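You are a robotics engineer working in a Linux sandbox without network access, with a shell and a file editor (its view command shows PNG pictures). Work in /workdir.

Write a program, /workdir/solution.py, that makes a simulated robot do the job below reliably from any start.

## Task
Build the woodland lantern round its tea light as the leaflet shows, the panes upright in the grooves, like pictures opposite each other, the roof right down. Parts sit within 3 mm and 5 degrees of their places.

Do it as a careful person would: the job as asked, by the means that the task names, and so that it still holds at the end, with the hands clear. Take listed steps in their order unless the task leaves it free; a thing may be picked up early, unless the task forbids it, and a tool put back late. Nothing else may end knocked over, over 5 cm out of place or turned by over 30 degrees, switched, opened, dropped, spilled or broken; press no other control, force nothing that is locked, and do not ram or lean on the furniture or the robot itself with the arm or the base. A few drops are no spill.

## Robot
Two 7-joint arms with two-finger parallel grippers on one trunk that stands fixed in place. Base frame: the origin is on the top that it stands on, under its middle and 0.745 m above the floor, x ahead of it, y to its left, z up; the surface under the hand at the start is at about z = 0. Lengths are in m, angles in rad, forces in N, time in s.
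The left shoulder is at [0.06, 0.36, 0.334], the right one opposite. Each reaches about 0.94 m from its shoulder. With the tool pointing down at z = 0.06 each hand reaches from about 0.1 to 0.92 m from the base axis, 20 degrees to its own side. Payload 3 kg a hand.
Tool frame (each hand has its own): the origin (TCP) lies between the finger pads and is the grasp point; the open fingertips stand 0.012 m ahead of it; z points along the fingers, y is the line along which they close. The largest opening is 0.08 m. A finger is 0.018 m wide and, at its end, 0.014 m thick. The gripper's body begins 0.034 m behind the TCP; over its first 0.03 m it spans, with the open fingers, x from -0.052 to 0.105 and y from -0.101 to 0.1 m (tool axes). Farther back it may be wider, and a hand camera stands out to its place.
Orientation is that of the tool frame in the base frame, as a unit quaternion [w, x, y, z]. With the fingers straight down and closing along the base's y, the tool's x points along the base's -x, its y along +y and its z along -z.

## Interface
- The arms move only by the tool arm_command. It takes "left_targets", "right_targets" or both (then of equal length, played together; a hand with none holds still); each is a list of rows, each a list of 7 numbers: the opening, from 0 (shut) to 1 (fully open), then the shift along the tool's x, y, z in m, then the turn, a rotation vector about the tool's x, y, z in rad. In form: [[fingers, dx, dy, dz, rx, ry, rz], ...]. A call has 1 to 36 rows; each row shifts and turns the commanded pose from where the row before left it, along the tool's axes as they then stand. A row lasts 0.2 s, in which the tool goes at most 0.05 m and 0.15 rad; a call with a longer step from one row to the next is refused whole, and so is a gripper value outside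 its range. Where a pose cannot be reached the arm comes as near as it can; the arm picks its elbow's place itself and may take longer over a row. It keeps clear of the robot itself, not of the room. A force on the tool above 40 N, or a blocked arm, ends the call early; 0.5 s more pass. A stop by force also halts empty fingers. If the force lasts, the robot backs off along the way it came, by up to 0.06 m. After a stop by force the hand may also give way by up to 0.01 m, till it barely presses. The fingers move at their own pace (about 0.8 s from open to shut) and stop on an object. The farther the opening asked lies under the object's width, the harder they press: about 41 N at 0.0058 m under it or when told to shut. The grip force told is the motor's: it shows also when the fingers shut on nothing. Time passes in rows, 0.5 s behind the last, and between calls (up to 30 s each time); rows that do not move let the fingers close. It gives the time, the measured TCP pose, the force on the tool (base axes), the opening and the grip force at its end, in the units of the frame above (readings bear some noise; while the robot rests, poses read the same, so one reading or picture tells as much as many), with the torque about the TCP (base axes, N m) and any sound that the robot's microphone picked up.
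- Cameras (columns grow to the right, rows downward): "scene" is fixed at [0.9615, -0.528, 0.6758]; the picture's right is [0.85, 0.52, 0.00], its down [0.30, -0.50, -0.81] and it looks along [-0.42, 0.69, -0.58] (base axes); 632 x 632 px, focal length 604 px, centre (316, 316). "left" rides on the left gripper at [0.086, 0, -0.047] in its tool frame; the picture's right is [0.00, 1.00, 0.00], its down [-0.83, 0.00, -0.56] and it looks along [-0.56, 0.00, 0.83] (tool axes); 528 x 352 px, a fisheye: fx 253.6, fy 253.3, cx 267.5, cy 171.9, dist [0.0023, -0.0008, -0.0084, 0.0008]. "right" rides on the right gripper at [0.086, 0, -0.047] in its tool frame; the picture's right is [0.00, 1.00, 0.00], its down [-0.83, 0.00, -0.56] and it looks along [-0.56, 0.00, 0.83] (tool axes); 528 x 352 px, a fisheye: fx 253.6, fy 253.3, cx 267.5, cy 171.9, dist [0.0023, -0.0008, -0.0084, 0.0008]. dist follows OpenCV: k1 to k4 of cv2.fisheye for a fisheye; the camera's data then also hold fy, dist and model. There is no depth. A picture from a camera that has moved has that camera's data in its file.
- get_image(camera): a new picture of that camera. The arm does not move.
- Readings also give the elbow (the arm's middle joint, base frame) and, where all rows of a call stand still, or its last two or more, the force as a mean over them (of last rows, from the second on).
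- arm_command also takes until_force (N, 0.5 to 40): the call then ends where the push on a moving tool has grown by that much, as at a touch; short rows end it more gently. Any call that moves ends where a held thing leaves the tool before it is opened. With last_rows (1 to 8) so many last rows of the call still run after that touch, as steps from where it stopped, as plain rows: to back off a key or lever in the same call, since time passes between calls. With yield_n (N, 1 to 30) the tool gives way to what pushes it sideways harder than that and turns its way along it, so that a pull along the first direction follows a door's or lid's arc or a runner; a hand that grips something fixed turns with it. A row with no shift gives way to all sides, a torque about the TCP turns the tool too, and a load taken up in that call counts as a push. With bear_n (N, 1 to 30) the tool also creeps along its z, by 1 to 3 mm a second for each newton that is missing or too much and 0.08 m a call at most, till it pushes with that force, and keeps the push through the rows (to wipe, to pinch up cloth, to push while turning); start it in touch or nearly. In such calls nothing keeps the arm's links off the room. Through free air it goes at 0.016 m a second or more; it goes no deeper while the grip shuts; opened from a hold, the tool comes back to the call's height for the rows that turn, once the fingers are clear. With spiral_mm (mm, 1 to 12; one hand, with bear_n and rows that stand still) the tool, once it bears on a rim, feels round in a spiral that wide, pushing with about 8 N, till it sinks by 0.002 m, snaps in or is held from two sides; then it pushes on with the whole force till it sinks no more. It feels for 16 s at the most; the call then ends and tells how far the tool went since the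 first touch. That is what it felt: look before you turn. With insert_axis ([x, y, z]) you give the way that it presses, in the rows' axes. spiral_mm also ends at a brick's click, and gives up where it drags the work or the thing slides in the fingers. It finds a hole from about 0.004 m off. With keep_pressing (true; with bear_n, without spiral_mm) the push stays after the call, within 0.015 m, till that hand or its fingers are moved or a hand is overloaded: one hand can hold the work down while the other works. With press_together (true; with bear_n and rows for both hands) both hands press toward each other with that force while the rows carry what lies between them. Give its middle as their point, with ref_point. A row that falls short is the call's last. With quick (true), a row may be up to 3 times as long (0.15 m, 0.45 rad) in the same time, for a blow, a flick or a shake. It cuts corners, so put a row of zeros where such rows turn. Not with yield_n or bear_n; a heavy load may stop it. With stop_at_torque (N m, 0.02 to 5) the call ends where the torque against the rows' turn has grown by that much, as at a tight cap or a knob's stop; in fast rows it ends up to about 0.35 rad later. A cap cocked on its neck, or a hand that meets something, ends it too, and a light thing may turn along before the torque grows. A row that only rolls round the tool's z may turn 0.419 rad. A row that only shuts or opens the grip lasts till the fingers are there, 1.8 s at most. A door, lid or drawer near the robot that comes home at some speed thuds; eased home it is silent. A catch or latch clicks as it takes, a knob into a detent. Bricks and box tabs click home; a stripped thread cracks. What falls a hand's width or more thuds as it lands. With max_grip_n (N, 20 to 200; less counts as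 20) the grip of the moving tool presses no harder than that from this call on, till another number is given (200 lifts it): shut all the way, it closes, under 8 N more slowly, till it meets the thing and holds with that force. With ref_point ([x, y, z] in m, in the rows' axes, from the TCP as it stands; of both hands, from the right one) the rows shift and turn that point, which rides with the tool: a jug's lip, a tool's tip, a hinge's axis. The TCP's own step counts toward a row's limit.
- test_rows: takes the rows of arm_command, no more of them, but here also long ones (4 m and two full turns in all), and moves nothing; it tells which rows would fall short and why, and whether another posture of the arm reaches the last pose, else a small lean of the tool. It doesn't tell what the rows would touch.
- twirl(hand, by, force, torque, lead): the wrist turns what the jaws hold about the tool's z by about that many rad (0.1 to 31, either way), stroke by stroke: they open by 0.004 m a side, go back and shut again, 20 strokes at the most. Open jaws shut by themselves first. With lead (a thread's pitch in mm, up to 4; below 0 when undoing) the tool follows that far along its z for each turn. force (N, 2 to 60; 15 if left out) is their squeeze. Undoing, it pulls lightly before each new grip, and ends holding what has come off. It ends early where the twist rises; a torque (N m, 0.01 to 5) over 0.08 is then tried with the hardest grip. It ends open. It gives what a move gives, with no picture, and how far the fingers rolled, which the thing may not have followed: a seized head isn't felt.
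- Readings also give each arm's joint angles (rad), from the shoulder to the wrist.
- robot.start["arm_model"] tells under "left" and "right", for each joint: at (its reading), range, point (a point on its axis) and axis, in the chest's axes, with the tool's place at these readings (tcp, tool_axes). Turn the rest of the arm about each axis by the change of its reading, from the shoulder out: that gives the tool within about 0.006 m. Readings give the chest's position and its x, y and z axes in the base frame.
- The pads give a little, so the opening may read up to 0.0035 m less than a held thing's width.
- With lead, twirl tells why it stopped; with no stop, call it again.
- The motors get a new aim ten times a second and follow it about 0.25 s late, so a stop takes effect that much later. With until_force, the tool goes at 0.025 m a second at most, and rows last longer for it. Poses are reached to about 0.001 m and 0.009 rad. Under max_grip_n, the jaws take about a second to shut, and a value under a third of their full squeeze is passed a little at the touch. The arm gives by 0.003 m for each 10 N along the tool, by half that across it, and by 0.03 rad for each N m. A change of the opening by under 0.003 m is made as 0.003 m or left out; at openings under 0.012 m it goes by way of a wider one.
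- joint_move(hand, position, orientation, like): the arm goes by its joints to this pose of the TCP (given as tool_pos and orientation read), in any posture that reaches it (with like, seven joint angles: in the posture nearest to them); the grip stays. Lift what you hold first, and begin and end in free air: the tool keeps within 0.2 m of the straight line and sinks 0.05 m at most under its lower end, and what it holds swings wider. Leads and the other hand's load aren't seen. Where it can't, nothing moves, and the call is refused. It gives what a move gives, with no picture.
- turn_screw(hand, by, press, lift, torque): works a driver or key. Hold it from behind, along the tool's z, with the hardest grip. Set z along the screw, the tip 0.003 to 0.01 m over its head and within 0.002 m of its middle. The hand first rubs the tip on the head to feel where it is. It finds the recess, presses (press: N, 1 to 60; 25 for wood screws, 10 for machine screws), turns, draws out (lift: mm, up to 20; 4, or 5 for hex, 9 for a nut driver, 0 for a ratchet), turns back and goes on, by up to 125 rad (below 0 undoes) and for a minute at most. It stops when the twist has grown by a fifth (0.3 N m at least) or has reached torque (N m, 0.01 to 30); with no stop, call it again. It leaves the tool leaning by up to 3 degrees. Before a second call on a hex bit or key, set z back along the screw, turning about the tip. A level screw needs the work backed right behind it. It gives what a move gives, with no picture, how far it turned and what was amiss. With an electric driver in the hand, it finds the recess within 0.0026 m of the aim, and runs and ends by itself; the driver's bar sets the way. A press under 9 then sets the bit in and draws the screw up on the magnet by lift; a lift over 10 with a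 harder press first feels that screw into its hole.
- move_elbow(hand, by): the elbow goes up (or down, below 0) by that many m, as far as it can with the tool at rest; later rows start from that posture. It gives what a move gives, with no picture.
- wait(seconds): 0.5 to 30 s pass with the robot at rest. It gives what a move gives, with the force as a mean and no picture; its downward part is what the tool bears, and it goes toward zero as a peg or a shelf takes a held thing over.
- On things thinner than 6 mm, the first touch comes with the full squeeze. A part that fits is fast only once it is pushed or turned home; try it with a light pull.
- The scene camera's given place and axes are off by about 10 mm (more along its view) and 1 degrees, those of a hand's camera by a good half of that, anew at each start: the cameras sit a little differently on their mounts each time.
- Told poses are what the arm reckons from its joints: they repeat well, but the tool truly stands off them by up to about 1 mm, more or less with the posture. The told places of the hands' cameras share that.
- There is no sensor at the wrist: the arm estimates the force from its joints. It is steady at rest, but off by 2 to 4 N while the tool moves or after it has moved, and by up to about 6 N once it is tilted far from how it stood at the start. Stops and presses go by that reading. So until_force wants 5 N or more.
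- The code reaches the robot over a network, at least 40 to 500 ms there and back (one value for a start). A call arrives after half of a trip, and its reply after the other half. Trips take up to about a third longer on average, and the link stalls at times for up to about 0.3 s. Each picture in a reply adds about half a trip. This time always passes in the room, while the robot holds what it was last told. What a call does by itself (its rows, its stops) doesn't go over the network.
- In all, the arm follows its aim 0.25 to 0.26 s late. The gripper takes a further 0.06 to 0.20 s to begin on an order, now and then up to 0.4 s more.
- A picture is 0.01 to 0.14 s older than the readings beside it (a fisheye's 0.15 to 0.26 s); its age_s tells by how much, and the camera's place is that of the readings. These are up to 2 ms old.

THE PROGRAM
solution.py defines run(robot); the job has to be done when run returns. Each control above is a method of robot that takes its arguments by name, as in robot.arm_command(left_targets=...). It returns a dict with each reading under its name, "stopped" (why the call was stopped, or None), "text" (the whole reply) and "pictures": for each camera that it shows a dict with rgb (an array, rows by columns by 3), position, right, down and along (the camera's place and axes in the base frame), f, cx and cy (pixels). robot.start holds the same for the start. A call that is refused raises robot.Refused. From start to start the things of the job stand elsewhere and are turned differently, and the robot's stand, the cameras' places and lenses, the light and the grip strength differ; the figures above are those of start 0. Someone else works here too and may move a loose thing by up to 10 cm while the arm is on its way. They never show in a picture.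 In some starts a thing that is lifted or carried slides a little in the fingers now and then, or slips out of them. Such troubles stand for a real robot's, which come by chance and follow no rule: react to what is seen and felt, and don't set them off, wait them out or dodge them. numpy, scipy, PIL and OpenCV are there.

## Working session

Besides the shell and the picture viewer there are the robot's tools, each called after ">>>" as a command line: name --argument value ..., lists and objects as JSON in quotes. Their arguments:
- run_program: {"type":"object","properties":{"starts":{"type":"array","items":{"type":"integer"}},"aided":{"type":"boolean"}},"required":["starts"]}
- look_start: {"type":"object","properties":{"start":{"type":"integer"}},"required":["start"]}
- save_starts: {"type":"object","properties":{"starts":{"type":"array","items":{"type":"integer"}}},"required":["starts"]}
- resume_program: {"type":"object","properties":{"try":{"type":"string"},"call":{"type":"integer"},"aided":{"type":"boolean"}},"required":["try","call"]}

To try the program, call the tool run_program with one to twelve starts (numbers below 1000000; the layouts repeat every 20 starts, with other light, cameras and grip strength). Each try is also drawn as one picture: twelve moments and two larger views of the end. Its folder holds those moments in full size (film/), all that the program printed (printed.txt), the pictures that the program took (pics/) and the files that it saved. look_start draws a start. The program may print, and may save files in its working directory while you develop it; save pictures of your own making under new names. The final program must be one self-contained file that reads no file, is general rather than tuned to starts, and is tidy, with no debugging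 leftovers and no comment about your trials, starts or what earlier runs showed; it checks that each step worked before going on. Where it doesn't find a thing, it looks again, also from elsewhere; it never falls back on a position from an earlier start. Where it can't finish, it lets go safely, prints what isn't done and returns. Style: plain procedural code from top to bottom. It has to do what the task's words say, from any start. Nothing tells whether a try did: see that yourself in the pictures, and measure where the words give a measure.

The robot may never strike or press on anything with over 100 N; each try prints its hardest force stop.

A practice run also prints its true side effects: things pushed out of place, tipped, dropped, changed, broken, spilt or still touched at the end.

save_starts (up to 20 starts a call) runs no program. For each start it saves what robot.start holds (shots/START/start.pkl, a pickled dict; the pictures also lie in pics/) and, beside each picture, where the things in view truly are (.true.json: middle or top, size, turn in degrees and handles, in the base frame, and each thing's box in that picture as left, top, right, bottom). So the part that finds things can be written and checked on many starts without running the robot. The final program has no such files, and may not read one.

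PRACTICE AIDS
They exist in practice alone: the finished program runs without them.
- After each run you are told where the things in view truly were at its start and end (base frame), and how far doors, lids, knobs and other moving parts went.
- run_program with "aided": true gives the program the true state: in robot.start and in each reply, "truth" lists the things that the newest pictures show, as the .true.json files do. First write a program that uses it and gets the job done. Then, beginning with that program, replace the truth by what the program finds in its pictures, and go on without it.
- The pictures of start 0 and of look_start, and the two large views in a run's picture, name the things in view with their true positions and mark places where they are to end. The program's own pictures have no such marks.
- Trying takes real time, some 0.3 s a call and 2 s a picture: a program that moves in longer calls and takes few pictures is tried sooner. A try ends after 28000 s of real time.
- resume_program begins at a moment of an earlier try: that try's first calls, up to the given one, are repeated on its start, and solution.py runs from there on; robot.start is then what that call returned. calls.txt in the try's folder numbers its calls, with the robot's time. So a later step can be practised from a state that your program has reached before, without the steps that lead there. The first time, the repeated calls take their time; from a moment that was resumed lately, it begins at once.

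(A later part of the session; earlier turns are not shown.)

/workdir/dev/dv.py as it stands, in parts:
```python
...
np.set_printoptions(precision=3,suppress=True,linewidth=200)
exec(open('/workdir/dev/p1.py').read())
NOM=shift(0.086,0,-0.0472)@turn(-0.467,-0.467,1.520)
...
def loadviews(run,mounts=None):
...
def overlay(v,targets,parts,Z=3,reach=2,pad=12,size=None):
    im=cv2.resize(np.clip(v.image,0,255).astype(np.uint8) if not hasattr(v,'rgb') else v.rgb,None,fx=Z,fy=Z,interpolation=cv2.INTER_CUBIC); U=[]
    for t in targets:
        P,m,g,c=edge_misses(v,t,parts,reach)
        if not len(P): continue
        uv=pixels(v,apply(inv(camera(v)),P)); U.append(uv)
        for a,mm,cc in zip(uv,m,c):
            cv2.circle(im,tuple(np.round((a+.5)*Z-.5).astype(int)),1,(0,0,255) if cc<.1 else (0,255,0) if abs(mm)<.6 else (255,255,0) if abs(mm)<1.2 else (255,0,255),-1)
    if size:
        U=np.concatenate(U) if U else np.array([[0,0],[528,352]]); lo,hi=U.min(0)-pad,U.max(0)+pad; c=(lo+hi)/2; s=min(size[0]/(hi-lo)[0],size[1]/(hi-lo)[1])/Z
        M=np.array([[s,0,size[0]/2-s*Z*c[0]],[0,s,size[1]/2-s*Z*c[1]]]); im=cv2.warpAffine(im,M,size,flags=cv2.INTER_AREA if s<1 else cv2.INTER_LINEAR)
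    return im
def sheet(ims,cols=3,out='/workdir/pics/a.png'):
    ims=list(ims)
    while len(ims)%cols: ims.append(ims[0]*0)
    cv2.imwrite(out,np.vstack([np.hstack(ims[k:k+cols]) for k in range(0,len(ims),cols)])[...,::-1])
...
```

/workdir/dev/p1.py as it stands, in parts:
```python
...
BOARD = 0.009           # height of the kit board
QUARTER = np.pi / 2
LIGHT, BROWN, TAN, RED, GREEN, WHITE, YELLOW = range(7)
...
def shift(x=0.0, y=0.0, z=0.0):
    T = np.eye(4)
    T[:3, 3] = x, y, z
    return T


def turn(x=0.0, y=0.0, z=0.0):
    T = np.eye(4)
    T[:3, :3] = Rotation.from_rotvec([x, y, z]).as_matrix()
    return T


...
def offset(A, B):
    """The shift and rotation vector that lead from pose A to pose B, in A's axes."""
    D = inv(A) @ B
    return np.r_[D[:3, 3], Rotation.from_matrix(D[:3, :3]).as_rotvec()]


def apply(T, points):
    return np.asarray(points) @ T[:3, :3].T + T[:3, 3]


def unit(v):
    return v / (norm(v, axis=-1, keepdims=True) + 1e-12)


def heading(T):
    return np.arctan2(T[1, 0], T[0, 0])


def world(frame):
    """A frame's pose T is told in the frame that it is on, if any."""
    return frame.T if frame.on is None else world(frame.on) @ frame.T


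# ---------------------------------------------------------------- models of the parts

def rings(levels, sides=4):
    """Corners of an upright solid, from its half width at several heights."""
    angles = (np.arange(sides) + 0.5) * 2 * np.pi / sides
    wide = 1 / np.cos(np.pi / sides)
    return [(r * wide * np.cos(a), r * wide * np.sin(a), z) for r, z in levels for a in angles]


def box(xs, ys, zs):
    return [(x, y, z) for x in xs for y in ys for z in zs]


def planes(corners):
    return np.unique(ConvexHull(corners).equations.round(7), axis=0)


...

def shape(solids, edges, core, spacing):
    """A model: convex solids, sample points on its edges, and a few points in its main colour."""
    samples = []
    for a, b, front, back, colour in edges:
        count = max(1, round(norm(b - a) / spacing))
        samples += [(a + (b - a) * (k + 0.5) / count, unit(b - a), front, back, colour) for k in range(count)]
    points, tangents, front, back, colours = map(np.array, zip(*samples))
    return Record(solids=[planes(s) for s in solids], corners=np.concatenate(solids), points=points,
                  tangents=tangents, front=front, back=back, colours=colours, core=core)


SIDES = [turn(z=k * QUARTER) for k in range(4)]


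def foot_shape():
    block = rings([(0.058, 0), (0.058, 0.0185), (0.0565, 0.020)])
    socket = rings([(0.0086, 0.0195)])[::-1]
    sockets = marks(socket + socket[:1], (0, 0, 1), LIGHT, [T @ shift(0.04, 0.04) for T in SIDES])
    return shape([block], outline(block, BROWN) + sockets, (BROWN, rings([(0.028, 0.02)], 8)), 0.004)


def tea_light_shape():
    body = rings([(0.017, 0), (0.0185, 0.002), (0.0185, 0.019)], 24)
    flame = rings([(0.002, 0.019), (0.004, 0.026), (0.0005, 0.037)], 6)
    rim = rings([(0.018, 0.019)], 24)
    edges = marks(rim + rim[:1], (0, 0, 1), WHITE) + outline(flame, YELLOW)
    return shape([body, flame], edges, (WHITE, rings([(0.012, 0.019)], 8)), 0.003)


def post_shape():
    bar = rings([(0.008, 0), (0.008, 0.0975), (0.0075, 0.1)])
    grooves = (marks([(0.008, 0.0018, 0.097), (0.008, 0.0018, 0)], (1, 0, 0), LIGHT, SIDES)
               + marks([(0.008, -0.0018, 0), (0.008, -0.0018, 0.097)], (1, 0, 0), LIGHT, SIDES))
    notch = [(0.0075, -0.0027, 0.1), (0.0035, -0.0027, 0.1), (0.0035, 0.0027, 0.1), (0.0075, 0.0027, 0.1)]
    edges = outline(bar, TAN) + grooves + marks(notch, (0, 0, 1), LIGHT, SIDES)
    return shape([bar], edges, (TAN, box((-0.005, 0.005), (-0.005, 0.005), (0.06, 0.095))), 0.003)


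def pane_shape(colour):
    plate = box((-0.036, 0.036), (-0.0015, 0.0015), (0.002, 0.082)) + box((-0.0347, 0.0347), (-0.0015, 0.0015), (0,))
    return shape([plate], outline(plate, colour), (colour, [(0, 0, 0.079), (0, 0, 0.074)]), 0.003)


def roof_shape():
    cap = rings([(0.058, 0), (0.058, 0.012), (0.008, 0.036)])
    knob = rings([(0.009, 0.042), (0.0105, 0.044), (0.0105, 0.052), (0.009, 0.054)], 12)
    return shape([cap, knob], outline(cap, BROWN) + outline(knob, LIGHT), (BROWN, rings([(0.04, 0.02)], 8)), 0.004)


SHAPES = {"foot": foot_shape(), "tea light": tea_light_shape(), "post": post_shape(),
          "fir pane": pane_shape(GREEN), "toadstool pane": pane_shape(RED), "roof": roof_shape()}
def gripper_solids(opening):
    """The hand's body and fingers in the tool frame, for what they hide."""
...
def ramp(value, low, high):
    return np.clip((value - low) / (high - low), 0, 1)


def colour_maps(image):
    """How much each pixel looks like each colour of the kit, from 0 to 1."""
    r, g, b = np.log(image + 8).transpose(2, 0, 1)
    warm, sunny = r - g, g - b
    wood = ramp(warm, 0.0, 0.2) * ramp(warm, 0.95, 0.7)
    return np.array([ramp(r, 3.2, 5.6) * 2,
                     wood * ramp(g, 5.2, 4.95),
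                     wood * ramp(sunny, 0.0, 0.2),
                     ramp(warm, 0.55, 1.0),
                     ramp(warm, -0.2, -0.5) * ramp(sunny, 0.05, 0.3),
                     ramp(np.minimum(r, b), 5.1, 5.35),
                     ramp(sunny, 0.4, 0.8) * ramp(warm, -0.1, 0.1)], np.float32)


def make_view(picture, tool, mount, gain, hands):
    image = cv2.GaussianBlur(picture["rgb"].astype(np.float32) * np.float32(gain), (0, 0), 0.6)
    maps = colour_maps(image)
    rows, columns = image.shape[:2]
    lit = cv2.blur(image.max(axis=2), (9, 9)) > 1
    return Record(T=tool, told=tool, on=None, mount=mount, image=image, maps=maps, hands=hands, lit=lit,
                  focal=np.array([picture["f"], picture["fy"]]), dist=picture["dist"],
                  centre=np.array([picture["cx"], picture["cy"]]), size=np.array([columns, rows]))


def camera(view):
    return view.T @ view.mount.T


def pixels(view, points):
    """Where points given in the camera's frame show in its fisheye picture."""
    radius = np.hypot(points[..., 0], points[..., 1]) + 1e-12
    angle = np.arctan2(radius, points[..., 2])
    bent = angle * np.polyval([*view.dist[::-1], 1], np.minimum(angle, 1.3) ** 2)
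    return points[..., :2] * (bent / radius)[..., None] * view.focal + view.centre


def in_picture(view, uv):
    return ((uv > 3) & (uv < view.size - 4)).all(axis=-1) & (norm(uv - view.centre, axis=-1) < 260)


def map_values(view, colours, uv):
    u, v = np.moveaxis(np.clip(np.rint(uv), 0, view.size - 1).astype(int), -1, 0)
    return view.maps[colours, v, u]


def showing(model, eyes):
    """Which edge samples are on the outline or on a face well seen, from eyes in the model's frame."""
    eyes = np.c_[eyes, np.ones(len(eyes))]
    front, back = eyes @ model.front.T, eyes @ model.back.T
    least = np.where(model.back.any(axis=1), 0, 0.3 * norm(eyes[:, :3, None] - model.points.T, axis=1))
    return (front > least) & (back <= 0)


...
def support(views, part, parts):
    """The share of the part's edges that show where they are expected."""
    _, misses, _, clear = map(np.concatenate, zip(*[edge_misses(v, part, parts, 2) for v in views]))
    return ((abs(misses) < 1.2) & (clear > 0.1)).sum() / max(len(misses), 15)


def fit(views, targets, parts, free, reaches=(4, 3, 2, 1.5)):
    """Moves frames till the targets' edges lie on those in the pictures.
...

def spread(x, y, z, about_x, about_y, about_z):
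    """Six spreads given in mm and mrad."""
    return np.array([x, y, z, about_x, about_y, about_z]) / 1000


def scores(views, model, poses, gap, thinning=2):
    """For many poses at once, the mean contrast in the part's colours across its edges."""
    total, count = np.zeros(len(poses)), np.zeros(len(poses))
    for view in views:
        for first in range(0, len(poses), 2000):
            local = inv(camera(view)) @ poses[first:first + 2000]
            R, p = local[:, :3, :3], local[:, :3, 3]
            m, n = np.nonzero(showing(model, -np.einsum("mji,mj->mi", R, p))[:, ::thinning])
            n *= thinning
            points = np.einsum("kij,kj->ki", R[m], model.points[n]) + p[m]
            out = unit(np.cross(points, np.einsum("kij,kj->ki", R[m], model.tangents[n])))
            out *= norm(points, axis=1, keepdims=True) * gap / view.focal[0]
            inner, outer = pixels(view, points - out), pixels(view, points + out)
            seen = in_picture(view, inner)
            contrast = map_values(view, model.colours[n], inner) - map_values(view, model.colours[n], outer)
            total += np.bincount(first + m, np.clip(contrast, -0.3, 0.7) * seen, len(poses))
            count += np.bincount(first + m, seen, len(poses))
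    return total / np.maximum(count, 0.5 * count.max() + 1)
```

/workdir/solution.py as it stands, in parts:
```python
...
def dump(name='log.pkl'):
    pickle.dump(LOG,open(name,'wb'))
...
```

View /workdir/pics/a.png

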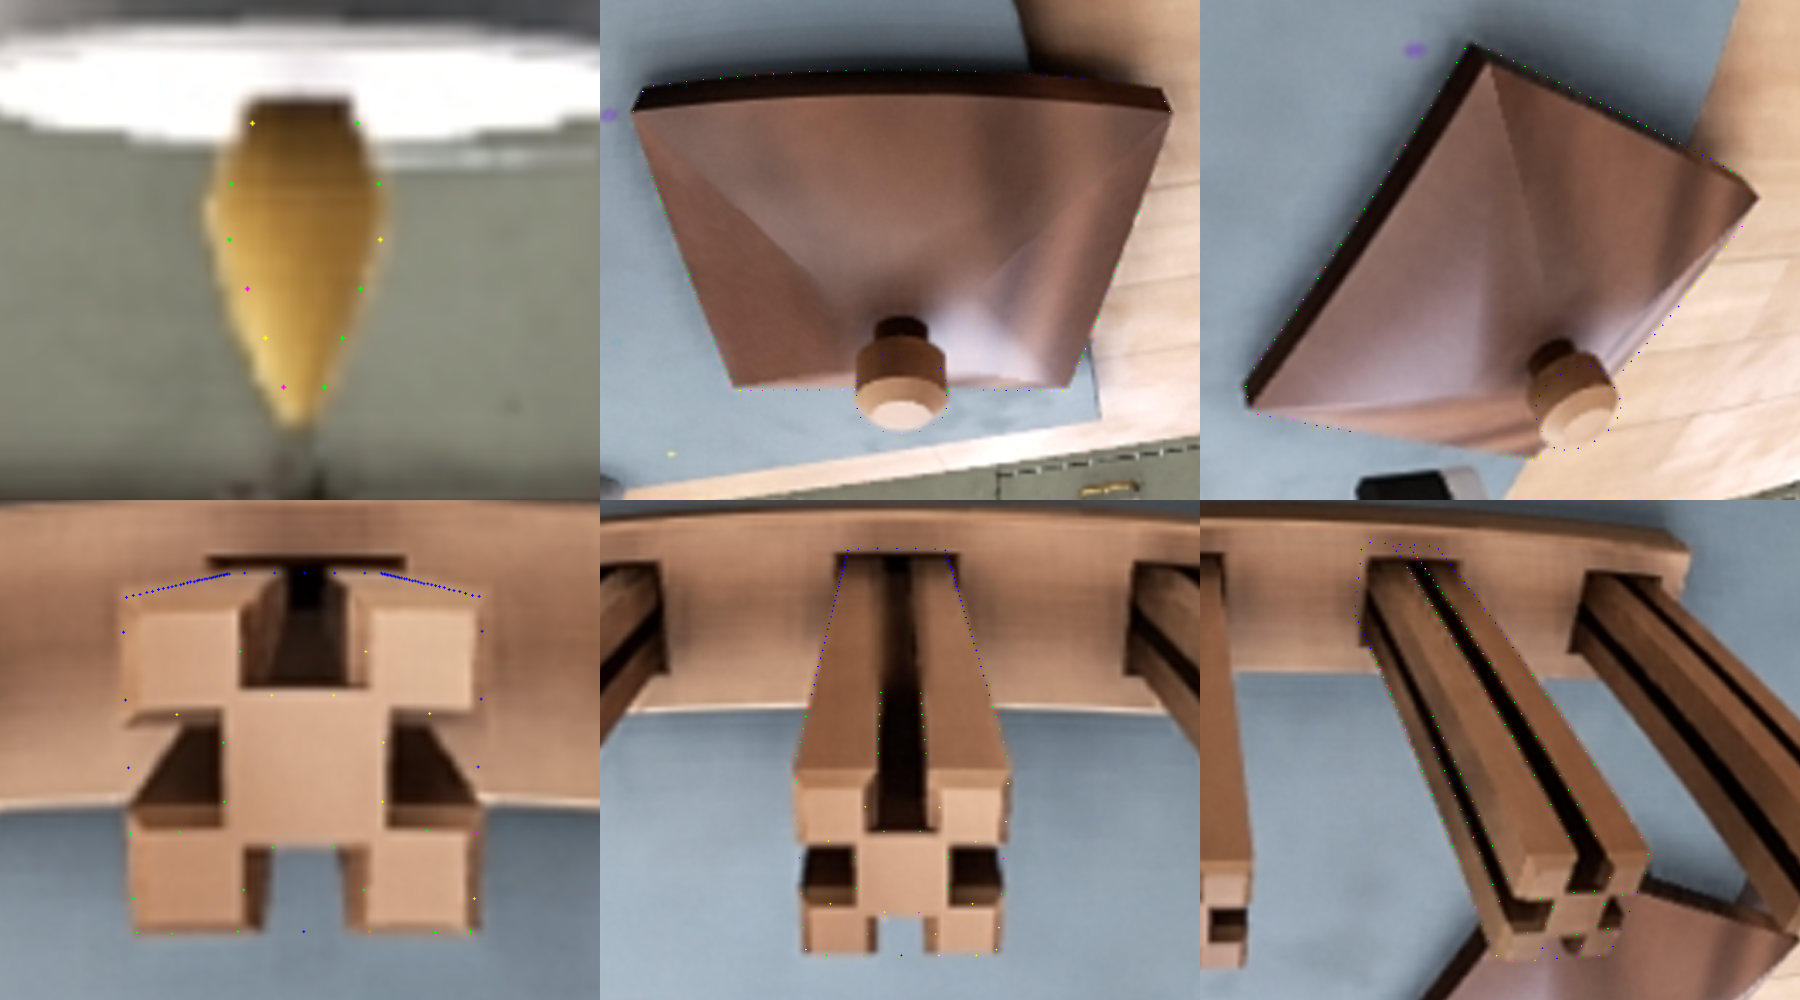

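```bash
cd /workdir; python3 - <<'E'
s=open('dev/p1.py').read()
a=s.index('def colour_maps'); b=s.index('def make_view')
s=s[:a]+'''def colour_maps(image):
    """How much each pixel looks like each colour of the kit."""
    r, g, b = np.log(image + 8).transpose(2, 0, 1)
    warm, sunny = r - g, g - b
    wood = ramp(warm, 0.0, 0.15) * ramp(warm, 0.95, 0.7)
    return np.array([ramp(r, 3.2, 5.6) * 2,
                     wood * ramp(warm - 0.7 * sunny, 0.04, 0.16),
                     wood * ramp(sunny - 0.5 * warm, 0.0, 0.1) * ramp(g, 5.3, 5.05),
                     ramp(warm, 0.55, 1.0),
                     ramp(warm, -0.2, -0.5) * ramp(sunny, 0.05, 0.3),
                     ramp(np.minimum(r, b), 5.2, 5.4),
                     ramp(sunny - warm, 0.2, 0.45) * ramp(warm, -0.05, 0.1)], np.float32)


'''+s[b:]
s=s.replace('(0.0035, -0.0027, 0.1), (0.0035, 0.0027, 0.1)','(0.0037, -0.0027, 0.1), (0.0037, 0.0027, 0.1)').replace('(0.004, 0.026)','(0.0043, 0.025)')
open('dev/p1.py','w').write(s)
s=open('dev/dv.py').read()
s=s.replace("astype(int)),1,(0,0,255)","astype(int)),max(1,Z//3),(0,0,255)")
open('dev/dv.py','w').write(s)
E
cat > dev/z.py <<'E'
exec(open('dev/dv.py').read())
ims=[]
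for run,tag,k in [('007_start2','start',0),('007_start4','fir_pre',1),('007_start8','roof_over',0),('007_start6','toa_pre',1),('007_start3','post_pre',3)]:
    V,M=loadviews(run); c=[v for v in V if v.tag==tag]; v=c[min(k,len(c)-1)]; m=v.maps
    ims+=[v.rgb,np.uint8(np.dstack([m[BROWN],m[TAN],m[WHITE]])*255),np.uint8(np.dstack([m[RED],m[GREEN],m[YELLOW]])*255)]
sheet([i[:300] for i in ims])
E
python3 dev/z.py
```

```text
(no output)
```

View /workdir/pics/a.png

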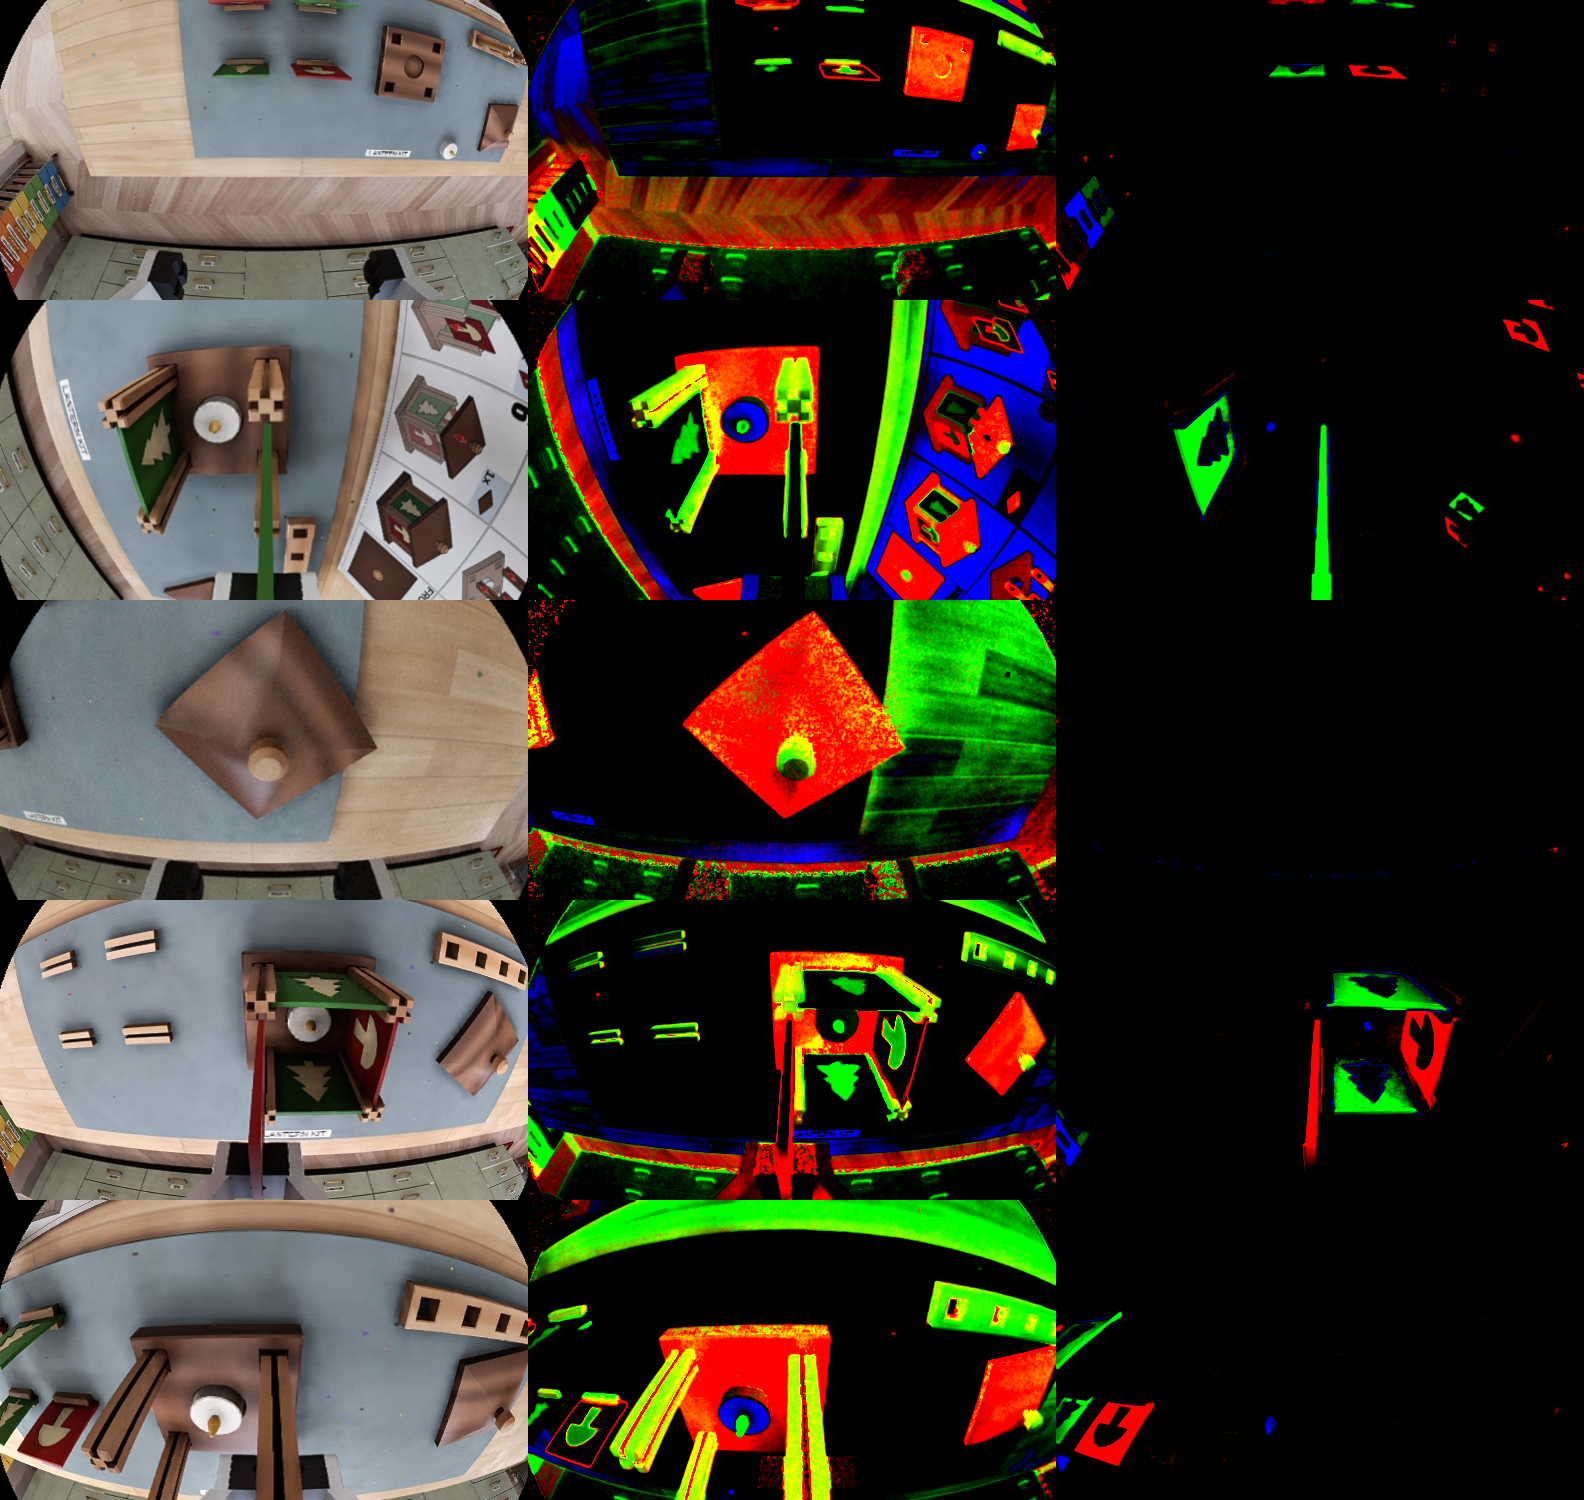

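```bash
cd /workdir; python3 - <<'E'
s=open('dev/p1.py').read()
s=s.replace('''def showing(model, eyes):
    """Which edge samples are on the outline or on a face well seen, from eyes in the model's frame."""
    eyes = np.c_[eyes, np.ones(len(eyes))]
    front, back = eyes @ model.front.T, eyes @ model.back.T
    least = np.where(model.back.any(axis=1), 0, 0.3 * norm(eyes[:, :3, None] - model.points.T, axis=1))
    return (front > least) & (back <= 0)
''','''def showing(model, eyes, thinning=1):
    """Which edge samples are on the outline or on a face well seen, from eyes in the model's frame."""
    front, back = model.front[::thinning], model.back[::thinning]
    least = np.outer(norm(eyes - model.middle, axis=1), np.where(back.any(axis=1), 0, 0.25))
    eyes = np.c_[eyes, np.ones(len(eyes))]
    return (eyes @ front.T > least) & (eyes @ back.T <= 0)
''')
s=s.replace('''    return Record(solids=[planes(s) for s in solids], corners=np.concatenate(solids), points=points,
                  tangents=tangents, front=front, back=back, colours=colours, core=core)''','''    corners = np.concatenate(solids)
    return Record(solids=[planes(s) for s in solids], corners=corners, middle=(0, 0, corners[:, 2].max() / 2),
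                  points=points, tangents=tangents, front=front, back=back, colours=colours, core=core, yaws=yaws)''')
s=s.replace('def shape(solids, edges, core, spacing):\n    """A model: convex solids, sample points on its edges, and a few points in its main colour."""','def shape(solids, edges, spacing, core, yaws):\n    """A model: convex solids, samples on its edges, a few points in its main colour, and turns to search."""')
s=s.replace('''    points, tangents, front, back, colours = map(np.array, zip(*samples))''','''    order = np.argsort(np.arange(len(samples)) * 0.618034 % 1)
    points, tangents, front, back, colours = (np.array(column)[order] for column in zip(*samples))''')
s=s.replace('sockets, (BROWN, rings([(0.028, 0.02)], 8)), 0.004)','sockets, 0.004,\n                 (BROWN, rings([(0.028, 0.02)], 8)), np.arange(18) * QUARTER / 18)')
s=s.replace('edges, (WHITE, rings([(0.012, 0.019)], 8)), 0.003)','edges, 0.003, (WHITE, rings([(0.012, 0.019)], 8)), [0])')
s=s.replace('edges, (TAN, box((-0.005, 0.005), (-0.005, 0.005), (0.06, 0.095))), 0.003)','edges, 0.003,\n                 (TAN, box((-0.005, 0.005), (-0.005, 0.005), (0.05, 0.085))), np.arange(6) * QUARTER / 6)')
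s=s.replace('colour), (colour, [(0, 0, 0.079), (0, 0, 0.074)]), 0.003)','colour), 0.003,\n                 (colour, [(0, 0, 0.080), (0, 0, 0.076)]), np.arange(36) * np.pi / 36)')
s=s.replace('LIGHT), (BROWN, rings([(0.04, 0.02)], 8)), 0.004)','LIGHT), 0.004,\n                 (BROWN, rings([(0.04, 0.02)], 8)), np.arange(18) * QUARTER / 18)')
s=s.replace('''    lit = cv2.blur(image.max(axis=2), (9, 9)) > 1\n''','').replace(' lit=lit,','')
s=s.replace('ramp(sunny - warm, 0.2, 0.45) * ramp(warm, -0.05, 0.1)','ramp(sunny - warm, 0.12, 0.35) * ramp(warm, -0.05, 0.1)')
a=s.index('def scores')
s=s[:a]+'''def scores(views, model, poses, gap, thinning):
    """For many poses at once, the mean contrast in the part's colours across its edges."""
    total, count = np.zeros(len(poses)), np.zeros(len(poses))
    for view in views:
        for first in range(0, len(poses), 3000):
            local = inv(camera(view)) @ poses[first:first + 3000]
            R, p = local[:, :3, :3], local[:, :3, 3]
            m, n = np.nonzero(showing(model, -np.einsum("mji,mj->mi", R, p), thinning))
            n *= thinning
            points = np.einsum("kij,kj->ki", R[m], model.points[n]) + p[m]
            out = unit(np.cross(points, np.einsum("kij,kj->ki", R[m], model.tangents[n]))) * gap
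            inner, outer = pixels(view, points - out), pixels(view, points + out)
            seen = in_picture(view, inner)
            contrast = map_values(view, model.colours[n], inner) - map_values(view, model.colours[n], outer)
            total += np.bincount(first + m, np.clip(contrast, -0.3, 0.7) * seen, len(poses))
            count += np.bincount(first + m, seen, len(poses))
    return total / np.maximum(count, 0.5 * count.max() + 1)


def best_poses(views, model, poses, gap):
    """The likeliest of many poses, best first: a quick rating thins them out for a full one."""
    for keep, thinning in ((3000, len(model.points) // 50), (400, len(model.points) // 150), (400, 1)):
        if len(poses) > keep or thinning == 1:
            poses = poses[np.argsort(-scores(views, model, poses, gap, max(thinning, 1)))[:keep]]
    return poses


def search(views, name, parts):
    """Looks all over the table for a part of this name that stands apart from the known parts."""
    model = SHAPES[name]
    colour, core = model.core
    places = np.mgrid[0.28:0.82:0.003, -0.56:0.6:0.003, BOARD:1].reshape(3, -1).T
    for other in parts:
        places = places[norm(places[:, :2] - apply(world(other), SHAPES[other.name].middle)[:2], axis=1) > 0.015]
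    total, count = np.zeros(len(places)), np.zeros(len(places))
    for view in views:
        uv = pixels(view, apply(inv(camera(view)), places[:, None] + core))
        total += (map_values(view, colour, uv) * in_picture(view, uv)).sum(axis=1)
        count += in_picture(view, uv).sum(axis=1)
    places = places[total > 0.35 * np.maximum(count, len(core))]
    poses = np.tile([turn(z=yaw) for yaw in model.yaws], (len(places), 1, 1))
    poses[:, :3, 3] = np.repeat(places, len(model.yaws), axis=0)
    poses = best_poses(views, model, poses, 0.002) if len(poses) else poses
    found = []
    while len(poses) and len(found) < 4:
        part = Record(name=name, T=poses[0], on=None)
        poses = poses[norm(poses[:, :3, 3] - part.T[:3, 3], axis=1) > 0.012]
        fit(views, [part], parts, [(part, part.T, spread(4, 4, 1, 5, 5, 100))])
        found.append((support(views, part, parts), part))
    return max(found, key=lambda pair: pair[0], default=(0, None))
'''
open('dev/p1.py','w').write(s)
E
cat > dev/p2.py <<'E'


# ---------------------------------------------------------------- hands

class Trouble(Exception):
    """A step did not work out."""


def tool_pose(position, yaw=0.0, pitch=0.0):
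    """Fingers down, the camera looking along yaw; a pitch below 0 raises its look."""
    return shift(*position) @ turn(z=yaw) @ turn(y=np.pi + pitch)


def read(cell, reply):
    for hand in (cell.left, cell.right):
        w, x, y, z = reply[hand.name + "_orientation"]
        hand.T = shift(*reply[hand.name + "_tool_pos"]) @ turn(*Rotation.from_quat([x, y, z, w]).as_rotvec())
        hand.width = reply[hand.name + "_opening"]
        hand.force = np.array(reply[hand.name + "_ft_force"])


def between(A, B, share):
    T = A @ turn(*offset(A, B)[3:] * share)
    T[:3, 3] += (B[:3, 3] - A[:3, 3]) * share
    return T


def move(cell, hand, goals, opening=None, pace=0.04, **options):
    """Takes the tool through the goals in straight lines; tells why it stopped early, if it did.

    Rows build on the commanded pose, so hand.aim keeps track of that.
    """
    if opening is not None:
        hand.opening = opening
    path = [hand.aim]
    for goal in goals:
        start, way = path[-1], offset(path[-1], goal)
        count = int(max(1, np.ceil(norm(way[:3]) / pace), np.ceil(norm(way[3:]) / 0.12)))
        path += [between(start, goal, (k + 1) / count) for k in range(count)]
    for first in range(0, len(path) - 1, 36):
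        legs = list(zip(path[first:first + 36], path[first + 1:]))
        rows = [[hand.opening / 0.08, *offset(A, B).tolist()] for A, B in legs]
        reply = cell.robot.arm_command(**{hand.name + "_targets": rows}, **options)
        read(cell, reply)
        hand.aim = legs[-1][1]
        if reply["stopped"]:
            passed = [between(A, B, share) for A, B in legs for share in np.linspace(0, 1, 41)]
            hand.aim = min(passed, key=lambda T: norm(offset(T, hand.T) * (1, 1, 1, 0.1, 0.1, 0.1)))
            return reply["stopped"]
    return None


def look(cell, hand):
    picture = cell.robot.get_image(camera=hand.name)["pictures"][hand.name]
    if hand.gain is None:
        hand.gain = white_balance(picture["rgb"])
    grippers = [(h.T, gripper_solids(h.width), 0.002) for h in (cell.left, cell.right)]
    return make_view(picture, hand.T, hand.mount, hand.gain, grippers)


def white_balance(rgb):
    """Gains that give the blue-grey kit board its usual colour."""
    r, g, b = cv2.blur(rgb[:220], (5, 5)).astype(float).transpose(2, 0, 1)
    board = (b > 1.03 * r) & (g > r) & (g > 70)
    if board.sum() < 2000:
        return np.ones(3)
    return np.array([135, 149, 158]) / np.median(rgb[:220][board], axis=0)


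# ---------------------------------------------------------------- looking round

def resting_pose(cell, hand):
    middle = 0 if cell.foot is None else cell.foot.T[1, 3]
    return tool_pose((0.48, middle + hand.side * 0.27, 0.31), 0, 0.2)


def watching_pose(cell, hand):
    return tool_pose(cell.foot.T[:3, 3] + (0.13, hand.side * 0.17, 0.17), -hand.side * 2.22, -0.55)


def calibrate(cell, hand, views):
    """Finds where the camera really sits on the hand, from views of the foot all round."""
    foot = cell.foot
    for view in views:
        share, seen = search([view], "foot", [])
        if share > 0.5:
            seen.T = min((seen.T @ T for T in SIDES), key=lambda T: norm(offset(T, foot.T)))
            view.T = foot.T @ inv(seen.T) @ view.T
            fit([view], [foot], [], [(view, view.T, spread(15, 15, 15, 15, 15, 15))])
    free = [(foot, shift(*foot.T[:2, 3], BOARD) @ turn(z=heading(foot.T)), spread(20, 20, 0.4, 1, 1, 50)),
            (hand.mount, MOUNT, spread(8, 8, 8, 10, 10, 10))]
    fit(views, [foot], [], free + [(view, view.told, ARM_SPREAD) for view in views], (3, 3, 2, 1.5))
    return [view for view in views if support([view], foot, []) > 0.5]


def run(robot):
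    left, right = (Record(name=name, side=side, on=None, opening=0.08, gain=None, mount=Record(T=MOUNT, on=None))
                   for name, side in (("left", 1), ("right", -1)))
    cell = Record(robot=robot, left=left, right=right, foot=None, parts=[])
    read(cell, robot.start)
    left.aim, right.aim = left.T, right.T
    first = {}
    for hand in (left, right):
        move(cell, hand, [resting_pose(cell, hand)])
    for hand in (left, right):
        first[hand.name] = look(cell, hand)
    share, cell.foot = max((search([v], "foot", []) for v in first.values()), key=lambda pair: pair[0])
    print("foot", share, cell.foot.T[:3, 3])
    for hand in (left, right):
        move(cell, hand, [resting_pose(cell, hand)])
    for hand in (left, right):
        F, s = cell.foot.T[:3, 3], hand.side
        views = [first[hand.name]]
        for goal in [tool_pose(F + (0, 0, 0.16), s * 0.7), tool_pose(F + (0.02, 0, 0.14)), tool_pose(F + (0, 0, 0.16), -s * QUARTER),
                     watching_pose(cell, hand), tool_pose(F + (0.0, s * 0.2, 0.2), -s * QUARTER, 0.5), tool_pose(F + (-0.04, s * 0.2, 0.22), 0, 0.2)]:
            print(move(cell, hand, [goal]), (offset(goal, hand.T) * 1000).round(1))
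            views.append(look(cell, hand))
        move(cell, hand, [resting_pose(cell, hand)])
E
python3 - <<'E'
s=open('/workdir/dev/p1.py').read()
s=s.replace('''def world(frame):''','''def spread(x, y, z, about_x, about_y, about_z):
    """Six spreads given in mm and mrad."""
    return np.array([x, y, z, about_x, about_y, about_z]) / 1000


def world(frame):''',1)
a=s.rindex('def spread'); b=s.index('def scores'); s=s[:a]+s[b:]
s=s.replace('''    return frame.T if frame.on is None else world(frame.on) @ frame.T
''','''    return frame.T if frame.on is None else world(frame.on) @ frame.T


SIDES = [turn(z=k * QUARTER) for k in range(4)]
MOUNT = shift(0.086, 0, -0.047) @ turn(-0.467, -0.467, 1.520)    # a hand camera in its tool frame, as designed
ARM_SPREAD = spread(0.6, 0.6, 0.6, 2, 2, 2)                      # how far a tool stands off its told pose
''')
s=s.replace('''SIDES = [turn(z=k * QUARTER) for k in range(4)]


def foot_shape''','def foot_shape')
open('/workdir/dev/p1.py','w').write(s)
E
cat > dev/tail.py <<'E'


# ---- development wrapper
import pickle as _pickle, sys as _sys, traceback as _tb, time as _time
_run = run
class _Rec:
    def __init__(s, r): s.r = r; s.log = [('start', {}, r.start)]; s.start = r.start; s.Refused = r.Refused
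    def __getattr__(s, k):
        def f(**kw):
            out = getattr(s.r, k)(**kw); s.log.append((k, kw, out)); return out
        return f
def run(robot):
    rec = _Rec(robot); old = _sys.stdout; _sys.stdout = open('log.txt', 'w'); globals()['_REC'] = rec; t = _time.process_time()
    try: _run(rec)
    except Exception: _tb.print_exc(file=_sys.stdout)
    finally:
        _pickle.dump(rec.log, open('log.pkl', 'wb')); _sys.stdout.close(); _sys.stdout = old
        print(''.join(open('log.txt').readlines()[-2:])[-300:], 'calls', len(rec.log), 'cpu', round(_time.process_time() - t))
E
cat > dev/mk.sh <<'E'
cd /workdir; cat dev/p1.py dev/p2.py > dev/core.py; cat dev/core.py dev/tail.py > solution.py; python3 -c "exec(open('solution.py').read())"
E
sh dev/mk.sh
cat > dev/z.py <<'E'
exec(open('dev/dv.py').read())
import time
for run in ('007_start2','007_start4','007_start8'):
    V,M=loadviews(run)
    for v in V[:2]:
        for n in SHAPES:
            t=time.time(); s,p=search([v],n,[]); print(run,v.h,n,round(s,2),p and (p.T[:3,3],round(np.degrees(heading(p.T)))),round(time.time()-t,2))
E
python3 dev/z.py
```

```text
007_start2 right foot 0.97 (array([0.541, 0.051, 0.008]), 0) 0.8
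007_start2 right tea light 0.88 (array([0.694, 0.186, 0.009]), 0) 0.14
007_start2 right post 0.75 (array([ 0.469, -0.116,  0.009]), -2) 0.2
007_start2 right fir pane 0.67 (array([ 0.558, -0.217,  0.009]), 93) 0.14
007_start2 right toadstool pane 0.86 (array([ 0.561, -0.112,  0.009]), 89) 0.12
007_start2 right roof 0.71 (array([0.632, 0.343, 0.009]), 7) 0.28
007_start2 left foot 0.8 (array([0.55 , 0.046, 0.008]), 0) 0.52
007_start2 left tea light 0.86 (array([0.701, 0.185, 0.009]), 0) 0.12
007_start2 left post 0.64 (array([0.479, 0.225, 0.009]), 1) 0.2
007_start2 left fir pane 0 None 0.03
007_start2 left toadstool pane 0.2 (array([ 0.563, -0.035,  0.009]), 94) 0.04
007_start2 left roof 0.82 (array([0.551, 0.043, 0.009]), 0) 0.29
007_start4 right foot 0.86 (array([0.483, 0.011, 0.009]), 0) 0.38
007_start4 right tea light 0.76 (array([0.662, 0.201, 0.009]), 0) 0.22
007_start4 right post 0.13 (array([0.663, 0.033, 0.009]), 0) 0.14
007_start4 right fir pane 0 None 0.03
007_start4 right toadstool pane 0.05 (array([0.525, 0.001, 0.009]), 91) 0.04
007_start4 right roof 0.88 (array([0.483, 0.018, 0.009]), 0) 0.24
007_start4 left foot 0.98 (array([ 0.493, -0.01 ,  0.01 ]), 0) 1.19
007_start4 left tea light 0.73 (array([0.666, 0.182, 0.009]), 0) 0.14
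007_start4 left post 0.6 (array([0.358, 0.156, 0.009]), 46) 0.42
007_start4 left fir pane 0.25 (array([ 0.791, -0.52 ,  0.009]), 138) 0.14
007_start4 left toadstool pane 0.49 (array([ 0.514, -0.152,  0.009]), 103) 0.11
007_start4 left roof 0.65 (array([ 0.497, -0.01 ,  0.009]), 0) 0.53
007_start8 right foot 0.86 (array([ 0.536, -0.001,  0.007]), -1) 0.9
007_start8 right tea light 0.95 (array([0.707, 0.163, 0.01 ]), 0) 0.16
007_start8 right post 0.64 (array([ 0.46 , -0.168,  0.009]), 76) 0.22
007_start8 right fir pane 0.81 (array([ 0.46 , -0.163,  0.009]), 90) 0.15
007_start8 right toadstool pane 0.86 (array([ 0.459, -0.268,  0.009]), 89) 0.16
007_start8 right roof 0.47 (array([0.821, 0.301, 0.009]), 88) 0.36
007_start8 left foot 0.82 (array([ 0.531, -0.012,  0.009]), 0) 0.79
007_start8 left tea light 0.7 (array([0.706, 0.17 , 0.009]), 0) 0.13
007_start8 left post 0.34 (array([0.584, 0.31 , 0.009]), -1) 0.29
007_start8 left fir pane 0 None 0.03
007_start8 left toadstool pane 0.06 (array([ 0.712, -0.095,  0.009]), 112) 0.04
007_start8 left roof 0.72 (array([ 0.533, -0.013,  0.008]), 0) 0.36
```

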